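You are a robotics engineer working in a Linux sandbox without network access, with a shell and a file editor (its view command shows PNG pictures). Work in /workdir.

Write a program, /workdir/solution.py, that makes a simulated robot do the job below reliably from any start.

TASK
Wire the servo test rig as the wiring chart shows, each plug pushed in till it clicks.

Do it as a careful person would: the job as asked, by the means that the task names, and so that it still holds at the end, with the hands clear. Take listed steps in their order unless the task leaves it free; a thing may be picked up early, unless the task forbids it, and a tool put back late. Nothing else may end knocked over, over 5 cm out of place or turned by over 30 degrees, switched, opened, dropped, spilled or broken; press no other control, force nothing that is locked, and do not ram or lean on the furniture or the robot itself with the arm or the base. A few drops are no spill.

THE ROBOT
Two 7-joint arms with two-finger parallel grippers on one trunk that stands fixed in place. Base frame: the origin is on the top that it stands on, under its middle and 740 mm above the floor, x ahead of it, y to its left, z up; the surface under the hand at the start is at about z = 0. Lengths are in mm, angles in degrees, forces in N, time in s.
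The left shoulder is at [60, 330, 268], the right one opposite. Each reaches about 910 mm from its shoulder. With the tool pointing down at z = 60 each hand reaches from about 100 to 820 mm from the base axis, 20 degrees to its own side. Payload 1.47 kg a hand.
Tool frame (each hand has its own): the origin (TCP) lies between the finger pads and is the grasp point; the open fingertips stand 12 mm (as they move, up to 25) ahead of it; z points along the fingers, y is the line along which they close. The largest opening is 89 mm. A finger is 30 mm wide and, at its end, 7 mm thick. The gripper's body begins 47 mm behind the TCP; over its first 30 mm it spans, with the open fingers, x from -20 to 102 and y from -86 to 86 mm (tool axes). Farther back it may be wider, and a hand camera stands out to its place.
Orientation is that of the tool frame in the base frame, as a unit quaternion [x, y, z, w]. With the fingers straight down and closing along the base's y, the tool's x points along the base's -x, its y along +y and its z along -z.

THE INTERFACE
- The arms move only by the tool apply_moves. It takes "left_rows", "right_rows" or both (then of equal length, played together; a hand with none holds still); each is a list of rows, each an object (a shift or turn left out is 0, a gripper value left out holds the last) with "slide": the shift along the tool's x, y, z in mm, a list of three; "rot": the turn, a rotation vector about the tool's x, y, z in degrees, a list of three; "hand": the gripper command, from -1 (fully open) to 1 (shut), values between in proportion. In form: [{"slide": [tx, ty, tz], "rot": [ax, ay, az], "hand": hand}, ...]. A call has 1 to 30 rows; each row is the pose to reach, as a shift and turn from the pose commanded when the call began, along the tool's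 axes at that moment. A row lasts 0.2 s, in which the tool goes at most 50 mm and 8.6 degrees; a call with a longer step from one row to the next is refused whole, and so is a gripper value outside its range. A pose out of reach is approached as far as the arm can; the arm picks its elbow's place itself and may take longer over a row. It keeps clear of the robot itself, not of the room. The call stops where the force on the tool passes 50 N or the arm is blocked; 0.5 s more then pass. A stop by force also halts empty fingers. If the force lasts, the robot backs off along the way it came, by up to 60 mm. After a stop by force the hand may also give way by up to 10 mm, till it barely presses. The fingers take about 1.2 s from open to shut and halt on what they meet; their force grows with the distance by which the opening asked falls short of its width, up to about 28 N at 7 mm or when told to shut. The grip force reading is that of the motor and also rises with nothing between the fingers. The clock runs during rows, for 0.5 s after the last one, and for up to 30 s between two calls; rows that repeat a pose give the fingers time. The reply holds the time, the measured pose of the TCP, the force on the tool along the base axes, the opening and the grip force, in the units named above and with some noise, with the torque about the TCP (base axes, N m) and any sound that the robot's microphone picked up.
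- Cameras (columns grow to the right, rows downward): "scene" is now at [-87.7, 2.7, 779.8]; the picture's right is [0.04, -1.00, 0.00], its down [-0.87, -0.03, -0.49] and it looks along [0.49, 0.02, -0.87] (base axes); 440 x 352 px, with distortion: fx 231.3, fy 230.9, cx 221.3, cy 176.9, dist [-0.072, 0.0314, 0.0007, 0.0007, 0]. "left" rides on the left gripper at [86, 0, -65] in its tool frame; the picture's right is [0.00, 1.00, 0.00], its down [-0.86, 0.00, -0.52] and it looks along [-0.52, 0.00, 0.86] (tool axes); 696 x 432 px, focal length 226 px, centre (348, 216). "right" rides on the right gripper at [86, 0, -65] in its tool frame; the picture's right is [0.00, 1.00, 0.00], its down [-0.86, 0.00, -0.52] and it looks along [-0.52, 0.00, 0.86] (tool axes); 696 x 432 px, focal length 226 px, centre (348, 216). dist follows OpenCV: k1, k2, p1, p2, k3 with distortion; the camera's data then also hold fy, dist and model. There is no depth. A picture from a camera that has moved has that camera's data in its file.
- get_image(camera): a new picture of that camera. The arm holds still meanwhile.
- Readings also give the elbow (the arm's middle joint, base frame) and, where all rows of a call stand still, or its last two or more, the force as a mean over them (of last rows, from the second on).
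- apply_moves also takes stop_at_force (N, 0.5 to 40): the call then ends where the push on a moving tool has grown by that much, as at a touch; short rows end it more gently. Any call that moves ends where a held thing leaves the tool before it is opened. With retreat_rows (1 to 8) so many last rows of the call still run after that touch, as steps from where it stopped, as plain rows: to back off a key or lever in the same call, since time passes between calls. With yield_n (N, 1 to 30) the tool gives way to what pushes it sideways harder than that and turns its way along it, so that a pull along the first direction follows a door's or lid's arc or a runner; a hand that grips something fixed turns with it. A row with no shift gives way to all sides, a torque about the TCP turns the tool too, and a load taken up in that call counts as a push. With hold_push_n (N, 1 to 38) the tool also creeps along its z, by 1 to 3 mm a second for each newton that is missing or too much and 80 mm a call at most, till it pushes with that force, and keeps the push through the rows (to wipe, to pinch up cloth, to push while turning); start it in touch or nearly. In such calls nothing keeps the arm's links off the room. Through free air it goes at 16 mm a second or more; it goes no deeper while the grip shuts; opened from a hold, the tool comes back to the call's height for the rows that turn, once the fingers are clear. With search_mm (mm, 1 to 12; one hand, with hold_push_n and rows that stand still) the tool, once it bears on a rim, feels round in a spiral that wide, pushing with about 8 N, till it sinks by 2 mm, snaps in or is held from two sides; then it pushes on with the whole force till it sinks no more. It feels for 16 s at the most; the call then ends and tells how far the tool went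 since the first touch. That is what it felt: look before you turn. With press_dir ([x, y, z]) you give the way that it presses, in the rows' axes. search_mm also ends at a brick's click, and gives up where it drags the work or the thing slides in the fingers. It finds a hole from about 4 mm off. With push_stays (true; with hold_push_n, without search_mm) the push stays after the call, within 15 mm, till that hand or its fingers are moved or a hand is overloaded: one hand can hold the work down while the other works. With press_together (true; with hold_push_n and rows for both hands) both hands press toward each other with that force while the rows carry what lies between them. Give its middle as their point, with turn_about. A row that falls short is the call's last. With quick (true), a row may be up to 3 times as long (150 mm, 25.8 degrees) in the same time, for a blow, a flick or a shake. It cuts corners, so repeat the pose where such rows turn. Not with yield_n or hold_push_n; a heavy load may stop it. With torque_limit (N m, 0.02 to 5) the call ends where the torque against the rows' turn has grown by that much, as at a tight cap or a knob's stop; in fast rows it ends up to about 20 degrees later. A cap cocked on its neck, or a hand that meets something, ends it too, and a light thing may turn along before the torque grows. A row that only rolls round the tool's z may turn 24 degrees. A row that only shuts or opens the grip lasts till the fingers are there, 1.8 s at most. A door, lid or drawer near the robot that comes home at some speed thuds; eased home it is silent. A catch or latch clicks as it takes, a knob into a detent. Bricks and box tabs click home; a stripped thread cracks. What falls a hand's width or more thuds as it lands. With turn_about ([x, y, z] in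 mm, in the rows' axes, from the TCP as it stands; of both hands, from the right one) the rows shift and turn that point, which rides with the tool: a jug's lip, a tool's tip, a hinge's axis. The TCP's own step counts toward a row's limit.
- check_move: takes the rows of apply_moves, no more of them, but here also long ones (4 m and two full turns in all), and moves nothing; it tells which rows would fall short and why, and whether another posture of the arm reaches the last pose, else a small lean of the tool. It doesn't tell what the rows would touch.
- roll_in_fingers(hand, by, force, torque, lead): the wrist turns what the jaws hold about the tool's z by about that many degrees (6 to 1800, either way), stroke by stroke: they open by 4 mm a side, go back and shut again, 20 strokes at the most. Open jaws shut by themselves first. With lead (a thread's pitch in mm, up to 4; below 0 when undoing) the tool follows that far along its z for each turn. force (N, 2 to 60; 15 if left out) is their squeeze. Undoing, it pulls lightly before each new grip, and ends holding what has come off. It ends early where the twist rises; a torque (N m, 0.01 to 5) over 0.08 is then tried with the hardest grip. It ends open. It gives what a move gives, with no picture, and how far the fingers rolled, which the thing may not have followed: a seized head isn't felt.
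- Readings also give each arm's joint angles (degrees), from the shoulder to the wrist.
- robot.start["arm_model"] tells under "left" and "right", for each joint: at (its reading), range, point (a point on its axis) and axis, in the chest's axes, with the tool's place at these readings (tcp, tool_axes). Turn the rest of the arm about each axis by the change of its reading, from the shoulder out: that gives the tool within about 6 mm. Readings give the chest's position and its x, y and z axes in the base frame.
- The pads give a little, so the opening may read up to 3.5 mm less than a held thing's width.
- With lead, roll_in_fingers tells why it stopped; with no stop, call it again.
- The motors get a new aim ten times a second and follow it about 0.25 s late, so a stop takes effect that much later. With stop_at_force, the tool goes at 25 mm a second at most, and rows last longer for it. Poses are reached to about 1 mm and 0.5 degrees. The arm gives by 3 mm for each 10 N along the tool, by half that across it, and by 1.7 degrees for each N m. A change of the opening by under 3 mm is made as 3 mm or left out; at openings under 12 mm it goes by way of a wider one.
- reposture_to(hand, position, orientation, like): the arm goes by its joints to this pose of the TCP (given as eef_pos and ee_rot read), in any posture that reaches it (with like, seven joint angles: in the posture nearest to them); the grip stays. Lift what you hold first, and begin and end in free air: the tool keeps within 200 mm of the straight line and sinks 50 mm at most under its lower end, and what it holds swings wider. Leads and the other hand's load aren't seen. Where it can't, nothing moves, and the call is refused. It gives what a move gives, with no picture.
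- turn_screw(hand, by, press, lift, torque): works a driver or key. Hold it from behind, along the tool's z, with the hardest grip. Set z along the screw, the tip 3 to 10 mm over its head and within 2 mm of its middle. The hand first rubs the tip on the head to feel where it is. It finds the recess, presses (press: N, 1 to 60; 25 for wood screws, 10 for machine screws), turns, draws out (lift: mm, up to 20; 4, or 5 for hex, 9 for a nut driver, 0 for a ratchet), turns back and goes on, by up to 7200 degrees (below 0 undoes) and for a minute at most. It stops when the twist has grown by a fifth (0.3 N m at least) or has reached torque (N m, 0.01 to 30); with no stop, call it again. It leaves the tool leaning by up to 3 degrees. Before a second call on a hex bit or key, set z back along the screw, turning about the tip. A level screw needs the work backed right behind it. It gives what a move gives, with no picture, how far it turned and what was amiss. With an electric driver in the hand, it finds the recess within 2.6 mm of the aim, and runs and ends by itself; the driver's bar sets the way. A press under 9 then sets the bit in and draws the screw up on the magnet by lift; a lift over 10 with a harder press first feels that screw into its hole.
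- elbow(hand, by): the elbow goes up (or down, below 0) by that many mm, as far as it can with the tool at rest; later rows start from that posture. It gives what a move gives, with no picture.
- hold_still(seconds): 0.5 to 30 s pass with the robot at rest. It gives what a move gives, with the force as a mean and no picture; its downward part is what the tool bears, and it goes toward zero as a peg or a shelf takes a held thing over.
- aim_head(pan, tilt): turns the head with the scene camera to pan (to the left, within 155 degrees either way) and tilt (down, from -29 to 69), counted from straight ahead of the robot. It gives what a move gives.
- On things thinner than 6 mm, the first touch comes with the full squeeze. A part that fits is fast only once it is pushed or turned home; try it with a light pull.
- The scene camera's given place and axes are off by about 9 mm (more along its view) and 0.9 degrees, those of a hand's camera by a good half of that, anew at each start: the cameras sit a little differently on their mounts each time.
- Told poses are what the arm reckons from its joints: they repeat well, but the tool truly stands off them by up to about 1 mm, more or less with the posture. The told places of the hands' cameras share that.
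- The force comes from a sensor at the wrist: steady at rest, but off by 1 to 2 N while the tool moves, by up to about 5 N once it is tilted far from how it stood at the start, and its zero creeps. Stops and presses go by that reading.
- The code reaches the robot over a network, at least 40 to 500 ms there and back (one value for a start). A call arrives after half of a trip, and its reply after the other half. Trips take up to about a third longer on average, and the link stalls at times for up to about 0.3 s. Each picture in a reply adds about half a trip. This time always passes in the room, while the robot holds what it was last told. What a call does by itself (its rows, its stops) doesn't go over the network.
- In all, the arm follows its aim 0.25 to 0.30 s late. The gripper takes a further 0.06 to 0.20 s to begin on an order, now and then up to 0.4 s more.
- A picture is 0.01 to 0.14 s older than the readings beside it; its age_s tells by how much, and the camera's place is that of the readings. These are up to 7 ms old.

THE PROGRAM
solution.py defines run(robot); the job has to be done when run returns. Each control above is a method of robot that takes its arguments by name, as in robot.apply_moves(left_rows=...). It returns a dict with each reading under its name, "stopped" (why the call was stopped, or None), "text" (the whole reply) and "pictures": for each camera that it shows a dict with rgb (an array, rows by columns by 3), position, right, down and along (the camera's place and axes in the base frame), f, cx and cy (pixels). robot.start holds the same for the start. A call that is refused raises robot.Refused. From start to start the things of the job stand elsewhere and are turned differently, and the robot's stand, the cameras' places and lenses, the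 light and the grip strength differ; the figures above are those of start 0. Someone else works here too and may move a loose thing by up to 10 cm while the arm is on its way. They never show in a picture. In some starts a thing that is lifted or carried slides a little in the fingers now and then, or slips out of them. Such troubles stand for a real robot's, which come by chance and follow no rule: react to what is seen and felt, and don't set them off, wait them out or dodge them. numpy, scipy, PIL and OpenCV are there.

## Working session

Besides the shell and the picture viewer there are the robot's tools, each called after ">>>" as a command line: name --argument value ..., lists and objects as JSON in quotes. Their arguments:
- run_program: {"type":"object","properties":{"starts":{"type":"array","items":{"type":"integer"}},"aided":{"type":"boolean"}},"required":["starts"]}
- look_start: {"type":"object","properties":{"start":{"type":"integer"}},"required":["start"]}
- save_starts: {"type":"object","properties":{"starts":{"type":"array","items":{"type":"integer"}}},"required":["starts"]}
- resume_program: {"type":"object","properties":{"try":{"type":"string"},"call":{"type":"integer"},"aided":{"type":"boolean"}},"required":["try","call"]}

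Start 0 reads:
time: 0.0
left_eef_pos: [363.6, 285.8, 319.0]
left_ee_rot: [-0.001, 1.0, 0.001, -0.001]
left_wrist_force: [0.0, 0.0, 0.0]
left_moment: [0.0, 0.0, 0.0]
left_gripper_width: 88.8
left_grip_force: 0.0
left_joint angles: [78.4, -55.6, -42.8, 129.5, -34.3, 96.3, -133.3]
left_elbow: [51.1, 552.9, 465.0]
right_eef_pos: [378.7, -98.5, 325.4]
right_ee_rot: [0.0, 1.0, 0.0, 0.0]
right_wrist_force: [0.0, 0.0, 0.0]
right_moment: [0.0, 0.0, 0.0]
right_gripper_width: 88.8
right_grip_force: 0.1
right_joint angles: [47.9, -16.8, -10.2, 117.9, -3.0, 78.7, -141.3]
right_elbow: [43.0, -363.1, 563.0]
chest position: [-0.0, 0.3, 268.0]
chest axes: [[1.0, 0.0, 0.0], [0.0, 1.0, 0.0], [0.0, 0.0, 1.0]]
head pan, tilt: [2.1, 60.5]
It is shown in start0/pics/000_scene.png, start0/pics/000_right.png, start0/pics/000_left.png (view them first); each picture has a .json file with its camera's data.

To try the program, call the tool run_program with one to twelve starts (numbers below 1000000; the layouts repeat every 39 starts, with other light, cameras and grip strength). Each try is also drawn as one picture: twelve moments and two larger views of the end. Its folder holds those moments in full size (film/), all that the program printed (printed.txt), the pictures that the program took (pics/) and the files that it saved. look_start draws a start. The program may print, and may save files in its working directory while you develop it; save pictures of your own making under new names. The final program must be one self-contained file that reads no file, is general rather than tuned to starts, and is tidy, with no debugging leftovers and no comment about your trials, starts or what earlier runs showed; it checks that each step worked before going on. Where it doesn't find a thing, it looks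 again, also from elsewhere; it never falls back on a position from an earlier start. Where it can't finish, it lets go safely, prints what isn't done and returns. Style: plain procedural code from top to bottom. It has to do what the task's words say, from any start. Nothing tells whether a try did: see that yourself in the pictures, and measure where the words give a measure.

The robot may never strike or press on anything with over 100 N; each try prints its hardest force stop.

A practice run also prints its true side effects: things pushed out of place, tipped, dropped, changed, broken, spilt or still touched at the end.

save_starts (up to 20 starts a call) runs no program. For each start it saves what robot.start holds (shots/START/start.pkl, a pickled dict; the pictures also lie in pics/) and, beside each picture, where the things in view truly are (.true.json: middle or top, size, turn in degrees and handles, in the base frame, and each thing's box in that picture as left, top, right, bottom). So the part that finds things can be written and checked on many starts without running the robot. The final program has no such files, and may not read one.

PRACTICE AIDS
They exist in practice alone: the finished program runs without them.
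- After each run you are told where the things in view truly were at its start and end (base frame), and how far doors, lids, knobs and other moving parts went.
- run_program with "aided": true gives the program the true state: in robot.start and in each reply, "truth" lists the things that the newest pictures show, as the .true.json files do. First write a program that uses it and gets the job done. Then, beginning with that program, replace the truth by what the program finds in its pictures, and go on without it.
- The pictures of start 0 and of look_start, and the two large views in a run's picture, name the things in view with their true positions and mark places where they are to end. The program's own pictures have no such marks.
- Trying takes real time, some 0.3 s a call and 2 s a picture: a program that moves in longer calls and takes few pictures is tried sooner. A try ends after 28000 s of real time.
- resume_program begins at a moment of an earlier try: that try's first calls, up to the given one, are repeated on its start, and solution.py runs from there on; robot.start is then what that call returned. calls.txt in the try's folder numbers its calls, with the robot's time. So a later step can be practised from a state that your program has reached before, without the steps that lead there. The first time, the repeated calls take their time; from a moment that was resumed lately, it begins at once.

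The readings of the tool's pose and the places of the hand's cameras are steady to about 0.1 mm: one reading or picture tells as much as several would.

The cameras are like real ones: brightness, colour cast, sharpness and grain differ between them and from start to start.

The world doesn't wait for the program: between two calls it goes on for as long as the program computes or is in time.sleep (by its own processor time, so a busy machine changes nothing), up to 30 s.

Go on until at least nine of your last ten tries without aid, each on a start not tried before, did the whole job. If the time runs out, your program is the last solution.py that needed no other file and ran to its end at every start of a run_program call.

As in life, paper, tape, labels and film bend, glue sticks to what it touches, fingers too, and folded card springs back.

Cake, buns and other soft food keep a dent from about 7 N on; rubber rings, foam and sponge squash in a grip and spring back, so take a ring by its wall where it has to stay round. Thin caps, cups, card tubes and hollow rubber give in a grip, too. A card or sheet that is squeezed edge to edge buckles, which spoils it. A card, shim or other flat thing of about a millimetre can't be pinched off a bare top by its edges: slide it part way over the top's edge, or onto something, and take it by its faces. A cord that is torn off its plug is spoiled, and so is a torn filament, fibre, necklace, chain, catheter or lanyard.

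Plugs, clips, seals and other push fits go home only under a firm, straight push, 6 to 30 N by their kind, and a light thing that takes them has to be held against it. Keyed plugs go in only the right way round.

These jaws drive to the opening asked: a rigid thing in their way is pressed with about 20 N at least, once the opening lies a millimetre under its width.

```bash
cd /workdir; ls -laR . | head -50; cat start0/pics/*.json; nproc; free -g; python3 -V; pip list 2>/dev/null
```

```text
.:
total 16
drwxr-xr-x  4 agent agent 4096 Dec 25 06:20 .
drwxr-xr-x 22 root  root  4096 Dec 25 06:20 ..
drwxr-xr-x  2 agent agent 4096 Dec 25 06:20 pics
drwxr-xr-x  3 agent agent 4096 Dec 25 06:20 start0

./pics:
total 8
drwxr-xr-x 2 agent agent 4096 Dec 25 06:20 .
drwxr-xr-x 4 agent agent 4096 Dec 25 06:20 ..

./start0:
total 12
drwxr-xr-x 3 agent agent 4096 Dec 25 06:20 .
drwxr-xr-x 4 agent agent 4096 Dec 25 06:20 ..
drwxr-xr-x 2 agent agent 4096 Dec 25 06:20 pics

./start0/pics:
total 1076
drwxr-xr-x 2 agent agent   4096 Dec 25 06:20 .
drwxr-xr-x 3 agent agent   4096 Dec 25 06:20 ..
-rw-r--r-- 1 agent agent    189 Jan  1  1970 000_left.json
-rw-r--r-- 1 agent agent 427745 Jan  1  1970 000_left.png
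-rw-r--r-- 1 agent agent    193 Jan  1  1970 000_right.json
-rw-r--r-- 1 agent agent 398554 Jan  1  1970 000_right.png
-rw-r--r-- 1 agent agent    270 Jan  1  1970 000_scene.json
-rw-r--r-- 1 agent agent 246783 Jan  1  1970 000_scene.png
{"position": [275.8, 285.5, 383.8], "right": [0.0, 1.0, 0.0019], "down": [0.8576, -0.0011, 0.5143], "along": [0.5142, 0.0017, -0.8576], "f": 226.2, "cx": 348.0, "cy": 216.0, "age_s": 0.023}{"position": [291.9, -99.4, 390.7], "right": [0.0013, 1.0, 0.0007], "down": [0.8567, -0.0015, 0.5157], "along": [0.5157, -0.0002, -0.8567], "f": 226.2, "cx": 348.0, "cy": 216.0, "age_s": 0.044}{"position": [-87.7, 2.7, 779.8], "right": [0.0364, -0.9993, 0.0], "down": [-0.8701, -0.0317, -0.4918], "along": [0.4915, 0.0179, -0.8707], "f": 231.3, "cx": 221.3, "cy": 176.9, "fy": 230.9, "dist": [-0.072, 0.0314, 0.0007, 0.0007, 0], "model": "radial", "age_s": 0.032}2
               total        used        free      shared  buff/cache   available
Mem:               3           0           3           0           0           3
Swap:              0           0           0
Python 3.13.15
```

View /workdir/start0/pics/000_scene.png

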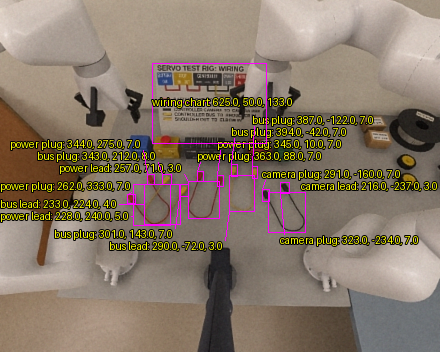

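View /workdir/start0/pics/000_right.png

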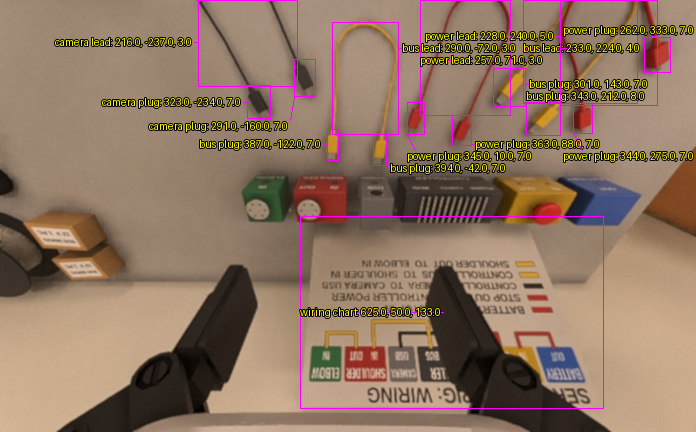

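View /workdir/start0/pics/000_left.png

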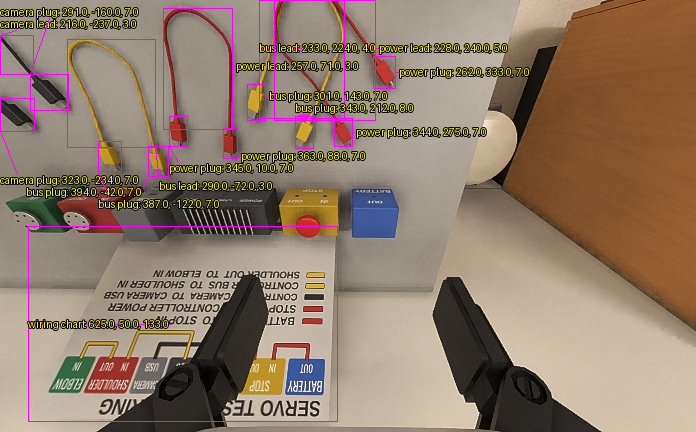

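>>> save_starts --starts '[0,1,2,3,4,5,6,7,8,9,10,11,12,13,14,15,16,17,18,19]'

```text
shots/0: start.pkl, pics/000_scene.true.json, pics/000_right.true.json, pics/000_left.true.json
shots/1: start.pkl, pics/000_scene.true.json, pics/000_right.true.json, pics/000_left.true.json
shots/2: start.pkl, pics/000_scene.true.json, pics/000_right.true.json, pics/000_left.true.json
shots/3: start.pkl, pics/000_scene.true.json, pics/000_right.true.json, pics/000_left.true.json
shots/4: start.pkl, pics/000_scene.true.json, pics/000_right.true.json, pics/000_left.true.json
shots/5: start.pkl, pics/000_scene.true.json, pics/000_right.true.json, pics/000_left.true.json
shots/6: start.pkl, pics/000_scene.true.json, pics/000_right.true.json, pics/000_left.true.json
shots/7: start.pkl, pics/000_scene.true.json, pics/000_right.true.json, pics/000_left.true.json
shots/8: start.pkl, pics/000_scene.true.json, pics/000_right.true.json, pics/000_left.true.json
shots/9: start.pkl, pics/000_scene.true.json, pics/000_right.true.json, pics/000_left.true.json
shots/10: start.pkl, pics/000_scene.true.json, pics/000_right.true.json, pics/000_left.true.json
shots/11: start.pkl, pics/000_scene.true.json, pics/000_right.true.json, pics/000_left.true.json
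shots/12: start.pkl, pics/000_scene.true.json, pics/000_right.true.json, pics/000_left.true.json
shots/13: start.pkl, pics/000_scene.true.json, pics/000_right.true.json, pics/000_left.true.json
shots/14: start.pkl, pics/000_scene.true.json, pics/000_right.true.json, pics/000_left.true.json
shots/15: start.pkl, pics/000_scene.true.json, pics/000_right.true.json, pics/000_left.true.json
shots/16: start.pkl, pics/000_scene.true.json, pics/000_right.true.json, pics/000_left.true.json
shots/17: start.pkl, pics/000_scene.true.json, pics/000_right.true.json, pics/000_left.true.json
shots/18: start.pkl, pics/000_scene.true.json, pics/000_right.true.json, pics/000_left.true.json
shots/19: start.pkl, pics/000_scene.true.json, pics/000_right.true.json, pics/000_left.true.json
```

>>> look_start --start 1

```text
time: 0.0
left_eef_pos: [366.7, 137.8, 374.7]
left_ee_rot: [-0.001, 1.0, 0.0, 0.0]
left_wrist_force: [0.0, 0.0, 0.0]
left_moment: [0.0, 0.0, 0.0]
left_gripper_width: 88.8
left_grip_force: 0.2
left_joint angles: [60.2, -23.8, -21.5, 114.2, -8.5, 88.2, -139.3]
left_elbow: [39.9, 403.0, 556.2]
right_eef_pos: [439.4, -220.9, 371.2]
right_ee_rot: [0.0, 1.0, 0.0, 0.0]
right_wrist_force: [0.0, 0.0, 0.0]
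right_moment: [0.0, 0.0, 0.0]
right_gripper_width: 88.8
right_grip_force: 0.0
right_joint angles: [94.9, -36.9, -54.6, 107.7, -29.4, 95.1, -136.3]
right_elbow: [115.9, -477.0, 521.0]
chest position: [0.1, 0.4, 268.0]
chest axes: [[1.0, 0.0, 0.0], [0.0, 1.0, 0.0], [0.0, 0.0, 1.0]]
head pan, tilt: [7.2, 61.6]
pictures: runs/002_start1/pics/000_scene.png, runs/002_start1/pics/000_right.png, runs/002_start1/pics/000_left.png
```

```bash
cd /workdir; ls -R shots/0 runs; cat shots/0/pics/*.true.json; python3 -c "
import pickle
d=pickle.load(open('shots/0/start.pkl','rb'))
for k,v in d.items():
    if k=='pictures':
        for c,p in v.items(): print(c,{a:(b.shape if a=='rgb' else b) for a,b in p.items()})
    else: print(k,repr(v))
"; python3 -c "
import numpy,scipy,cv2,PIL
print(numpy.__version__,scipy.__version__,cv2.__version__,PIL.__version__)
try:
    import matplotlib; print('mpl')
except Exception as e: print(e)
"
```

```text
runs:
002_start1

runs/002_start1:
pics

runs/002_start1/pics:
000_left.json
000_left.png
000_right.json
000_right.png
000_scene.json
000_scene.png

shots/0:
pics
start.pkl

shots/0/pics:
000_left.json
000_left.png
000_left.true.json
000_right.json
000_right.png
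000_right.true.json
000_scene.json
000_scene.png
000_scene.true.json
{"time_s": 0.0, "things": [{"name": "power lead", "centre": [257.0, 71.0, 3.0], "corners": [[221.0, 113.0, 2.0], [204.0, 48.0, 2.0], [323.0, 15.0, 7.0], [341.0, 93.0, 7.0]], "top_z": 7.0, "box": [163, 8, 232, 129]}, {"name": "power plug", "centre": [363.0, 88.0, 7.0], "size": [17.0, 14.0, 48.0], "yaw": -103.0, "tilt": 90, "foot_top_z": [0.0, 14.0], "box": [223, 128, 237, 158]}, {"name": "power plug", "centre": [345.0, 10.0, 7.0], "size": [17.0, 14.0, 48.0], "yaw": -103.0, "tilt": 90, "foot_top_z": [0.0, 14.0], "box": [169, 116, 187, 146]}, {"name": "bus lead", "centre": [233.0, 224.0, 4.0], "corners": [[210.0, 272.0, 3.0], [173.0, 215.0, 2.0], [280.0, 154.0, 7.0], [323.0, 223.0, 9.0]], "top_z": 9.0, "box": [259, 0, 344, 118]}, {"name": "bus plug", "centre": [343.0, 212.0, 8.0], "size": [17.0, 14.0, 51.0], "yaw": -119.0, "tilt": 87, "foot_top_z": [-1.0, 16.0], "box": [295, 116, 313, 148]}, {"name": "bus plug", "centre": [301.0, 143.0, 7.0], "size": [17.0, 14.0, 51.0], "yaw": -117.0, "tilt": 90, "foot_top_z": [0.0, 14.0], "box": [247, 84, 265, 120]}, {"name": "camera lead", "centre": [216.0, -237.0, 3.0], "corners": [[271.0, -169.0, 7.0], [162.0, -225.0, 2.0], [182.0, -285.0, 2.0], [303.0, -242.0, 7.0]], "top_z": 7.0, "box": [0, 35, 33, 74]}, {"name": "camera plug", "centre": [291.0, -160.0, 7.0], "size": [17.0, 14.0, 47.0], "yaw": -66.0, "tilt": 90, "foot_top_z": [0.0, 14.0], "box": [30, 74, 68, 110]}, {"name": "camera plug", "centre": [323.0, -234.0, 7.0], "size": [17.0, 14.0, 47.0], "yaw": -66.0, "tilt": 90, "foot_top_z": [0.0, 14.0], "box": [0, 98, 34, 131]}, {"name": "power lead", "centre": [228.0, 240.0, 5.0], "corners": [[245.0, 319.0, 7.0], [169.0, 235.0, 6.0], [217.0, 186.0, 6.0], [325.0, 264.0,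 7.0]], "top_z": 7.0, "box": [274, 0, 375, 120]}, {"name": "power plug", "centre": [262.0, 333.0, 7.0], "size": [17.0, 14.0, 48.0], "yaw": -50.0, "tilt": 90, "foot_top_z": [0.0, 14.0], "box": [373, 56, 395, 88]}, {"name": "power plug", "centre": [344.0, 275.0, 7.0], "size": [17.0, 14.0, 48.0], "yaw": -60.0, "tilt": 90, "foot_top_z": [0.0, 14.0], "box": [334, 118, 352, 146]}, {"name": "bus lead", "centre": [290.0, -72.0, 3.0], "corners": [[253.0, -32.0, 2.0], [237.0, -99.0, 2.0], [363.0, -120.0, 7.0], [371.0, -40.0, 7.0]], "top_z": 7.0, "box": [67, 39, 155, 147]}, {"name": "bus plug", "centre": [394.0, -42.0, 7.0], "size": [17.0, 14.0, 51.0], "yaw": -96.0, "tilt": 90, "foot_top_z": [0.0, 14.0], "box": [148, 146, 168, 176]}, {"name": "bus plug", "centre": [387.0, -122.0, 7.0], "size": [17.0, 14.0, 51.0], "yaw": -96.0, "tilt": 90, "foot_top_z": [0.0, 14.0], "box": [98, 141, 121, 171]}, {"name": "wiring chart", "centre": [625.0, 50.0, 133.0], "size": [420.0, 193.0, 265.0], "yaw": -90.0, "tilt": 0, "foot_top_z": [0.0, 265.0], "box": [28, 226, 337, 421]}]}{"time_s": 0.0, "things": [{"name": "power lead", "centre": [257.0, 71.0, 3.0], "corners": [[221.0, 113.0, 2.0], [204.0, 48.0, 2.0], [323.0, 15.0, 7.0], [341.0, 93.0, 7.0]], "top_z": 7.0, "box": [420, 0, 510, 115]}, {"name": "power plug", "centre": [363.0, 88.0, 7.0], "size": [17.0, 14.0, 48.0], "yaw": -103.0, "tilt": 90, "foot_top_z": [0.0, 14.0], "box": [452, 115, 471, 145]}, {"name": "power plug", "centre": [345.0, 10.0, 7.0], "size": [17.0, 14.0, 48.0], "yaw": -103.0, "tilt": 90, "foot_top_z": [0.0, 14.0], "box": [407, 102, 424, 134]}, {"name": "bus lead", "centre": [233.0, 224.0, 4.0], "corners": [[210.0, 272.0, 3.0], [173.0, 215.0, 2.0], [280.0, 154.0, 7.0], [323.0, 223.0, 9.0]], "top_z": 9.0, "box": [523, 0, 637, 103]},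 {"name": "bus plug", "centre": [343.0, 212.0, 8.0], "size": [17.0, 14.0, 51.0], "yaw": -119.0, "tilt": 87, "foot_top_z": [-1.0, 16.0], "box": [526, 102, 560, 135]}, {"name": "bus plug", "centre": [301.0, 143.0, 7.0], "size": [17.0, 14.0, 51.0], "yaw": -117.0, "tilt": 90, "foot_top_z": [0.0, 14.0], "box": [493, 68, 525, 106]}, {"name": "camera lead", "centre": [216.0, -237.0, 3.0], "corners": [[271.0, -169.0, 7.0], [162.0, -225.0, 2.0], [182.0, -285.0, 2.0], [303.0, -242.0, 7.0]], "top_z": 7.0, "box": [198, 0, 297, 86]}, {"name": "camera plug", "centre": [291.0, -160.0, 7.0], "size": [17.0, 14.0, 47.0], "yaw": -66.0, "tilt": 90, "foot_top_z": [0.0, 14.0], "box": [294, 59, 315, 96]}, {"name": "camera plug", "centre": [323.0, -234.0, 7.0], "size": [17.0, 14.0, 47.0], "yaw": -66.0, "tilt": 90, "foot_top_z": [0.0, 14.0], "box": [247, 85, 270, 118]}, {"name": "power lead", "centre": [228.0, 240.0, 5.0], "corners": [[245.0, 319.0, 7.0], [169.0, 235.0, 6.0], [217.0, 186.0, 6.0], [325.0, 264.0, 7.0]], "top_z": 7.0, "box": [560, 0, 657, 105]}, {"name": "power plug", "centre": [262.0, 333.0, 7.0], "size": [17.0, 14.0, 48.0], "yaw": -50.0, "tilt": 90, "foot_top_z": [0.0, 14.0], "box": [644, 37, 670, 72]}, {"name": "power plug", "centre": [344.0, 275.0, 7.0], "size": [17.0, 14.0, 48.0], "yaw": -60.0, "tilt": 90, "foot_top_z": [0.0, 14.0], "box": [573, 103, 592, 133]}, {"name": "bus lead", "centre": [290.0, -72.0, 3.0], "corners": [[253.0, -32.0, 2.0], [237.0, -99.0, 2.0], [363.0, -120.0, 7.0], [371.0, -40.0, 7.0]], "top_z": 7.0, "box": [332, 22, 398, 134]}, {"name": "bus plug", "centre": [394.0, -42.0, 7.0], "size": [17.0, 14.0, 51.0], "yaw": -96.0, "tilt": 90, "foot_top_z": [0.0, 14.0], "box": [373, 134, 386, 165]}, {"name": "bus plug", "centre": [387.0, -122.0, 7.0], "size": [17.0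, 14.0, 51.0], "yaw": -96.0, "tilt": 90, "foot_top_z": [0.0, 14.0], "box": [327, 129, 338, 160]}, {"name": "wiring chart", "centre": [625.0, 50.0, 133.0], "size": [420.0, 193.0, 265.0], "yaw": -90.0, "tilt": 0, "foot_top_z": [0.0, 265.0], "box": [300, 216, 603, 408]}]}{"time_s": 0.0, "things": [{"name": "power lead", "centre": [257.0, 71.0, 3.0], "corners": [[221.0, 113.0, 2.0], [204.0, 48.0, 2.0], [323.0, 15.0, 7.0], [341.0, 93.0, 7.0]], "top_z": 7.0, "box": [188, 181, 219, 218]}, {"name": "power plug", "centre": [363.0, 88.0, 7.0], "size": [17.0, 14.0, 48.0], "yaw": -103.0, "tilt": 90, "foot_top_z": [0.0, 14.0], "box": [197, 171, 203, 181]}, {"name": "power plug", "centre": [345.0, 10.0, 7.0], "size": [17.0, 14.0, 48.0], "yaw": -103.0, "tilt": 90, "foot_top_z": [0.0, 14.0], "box": [217, 175, 223, 186]}, {"name": "bus lead", "centre": [233.0, 224.0, 4.0], "corners": [[210.0, 272.0, 3.0], [173.0, 215.0, 2.0], [280.0, 154.0, 7.0], [323.0, 223.0, 9.0]], "top_z": 9.0, "box": [144, 184, 180, 224]}, {"name": "bus plug", "centre": [343.0, 212.0, 8.0], "size": [17.0, 14.0, 51.0], "yaw": -119.0, "tilt": 87, "foot_top_z": [-1.0, 16.0], "box": [162, 174, 171, 184]}, {"name": "bus plug", "centre": [301.0, 143.0, 7.0], "size": [17.0, 14.0, 51.0], "yaw": -117.0, "tilt": 90, "foot_top_z": [0.0, 14.0], "box": [179, 184, 188, 196]}, {"name": "camera lead", "centre": [216.0, -237.0, 3.0], "corners": [[271.0, -169.0, 7.0], [162.0, -225.0, 2.0], [182.0, -285.0, 2.0], [303.0, -242.0, 7.0]], "top_z": 7.0, "box": [268, 192, 305, 232]}, {"name": "camera plug", "centre": [291.0, -160.0, 7.0], "size": [17.0, 14.0, 47.0], "yaw": -66.0, "tilt": 90, "foot_top_z": [0.0, 14.0], "box": [262, 189, 269, 201]}, {"name": "camera plug", "centre": [323.0, -234.0, 7.0], "size": [17.0, 14.0, 47.0], "yaw": -66.0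, "tilt": 90, "foot_top_z": [0.0, 14.0], "box": [280, 182, 289, 193]}, {"name": "power lead", "centre": [228.0, 240.0, 5.0], "corners": [[245.0, 319.0, 7.0], [169.0, 235.0, 6.0], [217.0, 186.0, 6.0], [325.0, 264.0, 7.0]], "top_z": 7.0, "box": [133, 184, 170, 225]}, {"name": "power plug", "centre": [262.0, 333.0, 7.0], "size": [17.0, 14.0, 48.0], "yaw": -50.0, "tilt": 90, "foot_top_z": [0.0, 14.0], "box": [127, 194, 135, 203]}, {"name": "power plug", "centre": [344.0, 275.0, 7.0], "size": [17.0, 14.0, 48.0], "yaw": -60.0, "tilt": 90, "foot_top_z": [0.0, 14.0], "box": [147, 174, 154, 184]}, {"name": "bus lead", "centre": [290.0, -72.0, 3.0], "corners": [[253.0, -32.0, 2.0], [237.0, -99.0, 2.0], [363.0, -120.0, 7.0], [371.0, -40.0, 7.0]], "top_z": 7.0, "box": [229, 175, 254, 211]}, {"name": "bus plug", "centre": [394.0, -42.0, 7.0], "size": [17.0, 14.0, 51.0], "yaw": -96.0, "tilt": 90, "foot_top_z": [0.0, 14.0], "box": [231, 164, 237, 176]}, {"name": "bus plug", "centre": [387.0, -122.0, 7.0], "size": [17.0, 14.0, 51.0], "yaw": -96.0, "tilt": 90, "foot_top_z": [0.0, 14.0], "box": [252, 166, 257, 178]}, {"name": "wiring chart", "centre": [625.0, 50.0, 133.0], "size": [420.0, 193.0, 265.0], "yaw": -90.0, "tilt": 0, "foot_top_z": [0.0, 265.0], "box": [152, 63, 266, 143]}]}stopped None
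text 'time: 0.0\nleft_eef_pos: [363.6, 285.8, 319.0]\nleft_ee_rot: [-0.001, 1.0, 0.001, -0.001]\nleft_wrist_force: [0.0, 0.0, 0.0]\nleft_moment: [0.0, 0.0, 0.0]\nleft_gripper_width: 88.8\nleft_grip_force: 0.0\nleft_joint angles: [78.4, -55.6, -42.8, 129.5, -34.3, 96.3, -133.3]\nleft_elbow: [51.1, 552.9, 465.0]\nright_eef_pos: [378.7, -98.5, 325.4]\nright_ee_rot: [0.0, 1.0, 0.0, 0.0]\nright_wrist_force: [0.0, 0.0, 0.0]\nright_moment: [0.0, 0.0, 0.0]\nright_gripper_width: 88.8\nright_grip_force: 0.1\nright_joint angles: [47.9, -16.8, -10.2, 117.9, -3.0, 78.7, -141.3]\nright_elbow: [43.0, -363.1, 563.0]\nchest position: [-0.0, 0.3, 268.0]\nchest axes: [[1.0, 0.0, 0.0], [0.0, 1.0, 0.0], [0.0, 0.0, 1.0]]\nhead pan, tilt: [2.1, 60.5]'
time 0.0
left_eef_pos [363.6, 285.8, 319.0]
left_ee_rot [-0.001, 1.0, 0.001, -0.001]
left_wrist_force [0.0, 0.0, 0.0]
left_moment [0.0, 0.0, 0.0]
left_gripper_width 88.8
left_grip_force 0.0
left_joint angles [78.4, -55.6, -42.8, 129.5, -34.3, 96.3, -133.3]
left_elbow [51.1, 552.9, 465.0]
right_eef_pos [378.7, -98.5, 325.4]
right_ee_rot [0.0, 1.0, 0.0, 0.0]
right_wrist_force [0.0, 0.0, 0.0]
right_moment [0.0, 0.0, 0.0]
right_gripper_width 88.8
right_grip_force 0.1
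right_joint angles [47.9, -16.8, -10.2, 117.9, -3.0, 78.7, -141.3]
right_elbow [43.0, -363.1, 563.0]
chest position [-0.0, 0.3, 268.0]
chest axes [[1.0, 0.0, 0.0], [0.0, 1.0, 0.0], [0.0, 0.0, 1.0]]
head pan, tilt [2.1, 60.5]
scene {'position': array([-87.7,   2.7, 779.8]), 'right': array([ 0.0364, -0.9993,  0.    ]), 'down': array([-0.8701, -0.0317, -0.4918]), 'along': array([ 0.4915,  0.0179, -0.8707]), 'f': 231.3, 'cx': 221.3, 'cy': 176.9, 'fy': 230.9, 'dist': array([-0.072 ,  0.0314,  0.0007,  0.0007,  0.    ]), 'model': 'radial', 'age_s': 0.032, 'rgb': (352, 440, 3)}
right {'position': array([291.9, -99.4, 390.7]), 'right': array([1.3e-03, 1.0e+00, 7.0e-04]), 'down': array([ 0.8567, -0.0015,  0.5157]), 'along': array([ 5.157e-01, -2.000e-04, -8.567e-01]), 'f': 226.2, 'cx': 348.0, 'cy': 216.0, 'age_s': 0.044, 'rgb': (432, 696, 3)}
left {'position': array([275.8, 285.5, 383.8]), 'right': array([0.    , 1.    , 0.0019]), 'down': array([ 0.8576, -0.0011,  0.5143]), 'along': array([ 0.5142,  0.0017, -0.8576]), 'f': 226.2, 'cx': 348.0, 'cy': 216.0, 'age_s': 0.023, 'rgb': (432, 696, 3)}
arm_model {'left': {'at': [78.44, -55.61, -42.81, 129.49, -34.34, 96.33, -133.3], 'range': [[-175.0, 175.0], [-116.0, 118.0], [-175.0, 175.0], [-3.0, 181.0], [-175.0, 175.0], [-95.0, 178.0], [-175.0, 175.0]], 'point': [[60.0, 330.0, 0.0], [60.0, 330.0, 0.0], [11.5, 566.9, 165.5], [50.9, 552.7, 197.3], [311.8, 340.4, 297.9], [311.8, 340.4, 297.9], [363.9, 285.3, 200.7]], 'axis': [[0.0, 0.0, -1.0], [0.9797, 0.2004, 0.0], [0.1654, -0.8085, -0.5648], [0.6418, 0.5231, -0.5608], [-0.6831, 0.7223, -0.1079], [0.7266, 0.6871, 0.0], [0.0016, -0.0017, 1.0]], 'slides': [False, False, False, False, False, False, False], 'tcp': [363.7, 285.6, 50.9], 'tool_axes': [[-1.0, -0.0017, 0.0016], [-0.0017, 1.0, 0.0017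], [-0.0016, 0.0017, -1.0]]}, 'right': {'at': [47.9, -16.84, -10.2, 117.88, -2.98, 78.72, -141.3], 'range': [[-175.0, 175.0], [-116.0, 118.0], [-175.0, 175.0], [-3.0, 181.0], [-175.0, 175.0], [-95.0, 178.0], [-175.0, 175.0]], 'point': [[60.0, -330.0, 0.0], [60.0, -330.0, 0.0], [3.1, -393.0, 280.5], [43.1, -362.5, 295.4], [319.6, -146.1, 304.4], [319.6, -146.1, 304.4], [378.9, -98.6, 207.4]], 'axis': [[0.0, 0.0, 1.0], [-0.7419, 0.6705, 0.0], [-0.1942, -0.2149, 0.9571], [-0.6166, 0.7856, 0.0513], [0.7652, 0.6134, -0.1956], [-0.6254, 0.7803, 0.0003], [-0.0002, 0.0003, -1.0]], 'slides': [False, False, False, False, False, False, False], 'tcp': [378.8, -98.5, 57.6], 'tool_axes': [[-1.0, -0.0002, 0.0002], [-0.0002, 1.0, 0.0003], [-0.0002, 0.0003, -1.0]]}}
2.3.5 1.16.1 4.12.0 12.3.0
No module named 'matplotlib'
```

>>> save_starts --starts '[20,21,22,23,24,25,26,27,28,29,30,31,32,33,34,35,36,37,38]'

```text
shots/20: start.pkl, pics/000_scene.true.json, pics/000_right.true.json, pics/000_left.true.json
shots/21: start.pkl, pics/000_scene.true.json, pics/000_right.true.json, pics/000_left.true.json
shots/22: start.pkl, pics/000_scene.true.json, pics/000_right.true.json, pics/000_left.true.json
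shots/23: start.pkl, pics/000_scene.true.json, pics/000_right.true.json, pics/000_left.true.json
shots/24: start.pkl, pics/000_scene.true.json, pics/000_right.true.json, pics/000_left.true.json
shots/25: start.pkl, pics/000_scene.true.json, pics/000_right.true.json, pics/000_left.true.json
shots/26: start.pkl, pics/000_scene.true.json, pics/000_right.true.json, pics/000_left.true.json
shots/27: start.pkl, pics/000_scene.true.json, pics/000_right.true.json, pics/000_left.true.json
shots/28: start.pkl, pics/000_scene.true.json, pics/000_right.true.json, pics/000_left.true.json
shots/29: start.pkl, pics/000_scene.true.json, pics/000_right.true.json, pics/000_left.true.json
shots/30: start.pkl, pics/000_scene.true.json, pics/000_right.true.json, pics/000_left.true.json
shots/31: start.pkl, pics/000_scene.true.json, pics/000_right.true.json, pics/000_left.true.json
shots/32: start.pkl, pics/000_scene.true.json, pics/000_right.true.json, pics/000_left.true.json
shots/33: start.pkl, pics/000_scene.true.json, pics/000_right.true.json, pics/000_left.true.json
shots/34: start.pkl, pics/000_scene.true.json, pics/000_right.true.json, pics/000_left.true.json
shots/35: start.pkl, pics/000_scene.true.json, pics/000_right.true.json, pics/000_left.true.json
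shots/36: start.pkl, pics/000_scene.true.json, pics/000_right.true.json, pics/000_left.true.json
shots/37: start.pkl, pics/000_scene.true.json, pics/000_right.true.json, pics/000_left.true.json
shots/38: start.pkl, pics/000_scene.true.json, pics/000_right.true.json, pics/000_left.true.json
```

```bash
cd /workdir; mkdir -p tmp; cat > tools.py <<'E'
import pickle, numpy as np, cv2, json
from PIL import Image
def load(s): return pickle.load(open(f'/workdir/shots/{s}/start.pkl','rb'))
def truth(s):
    return json.load(open(f'/workdir/shots/{s}/pics/000_scene.true.json'))['things']
def save(name, im): Image.fromarray(im).save(name)
def grid(ims, n):
    h=max(i.shape[0] for i in ims); w=max(i.shape[1] for i in ims)
    r=(len(ims)+n-1)//n
    G=np.zeros((r*h,n*w,3),np.uint8)
    for k,i in enumerate(ims):
        G[(k//n)*h:(k//n)*h+i.shape[0],(k%n)*w:(k%n)*w+i.shape[1]]=i
    return G
E
python3 -c "
from tools import *
for g in range(0,39,12):
    ims=[]
    for s in range(g,min(g+12,39)):
        im=load(s)['pictures']['scene']['rgb'].copy()
        cv2.putText(im,str(s),(5,20),0,0.7,(255,255,0),2)
        ims.append(im)
    save(f'tmp/scene{g}.png',grid(ims,4))
im=load(0)['pictures']['right']['rgb']
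save('tmp/a.png',cv2.resize(im,None,fx=2.5,fy=2.5,interpolation=cv2.INTER_CUBIC)[::-1,::-1])
"
```

```text
(no output)
```

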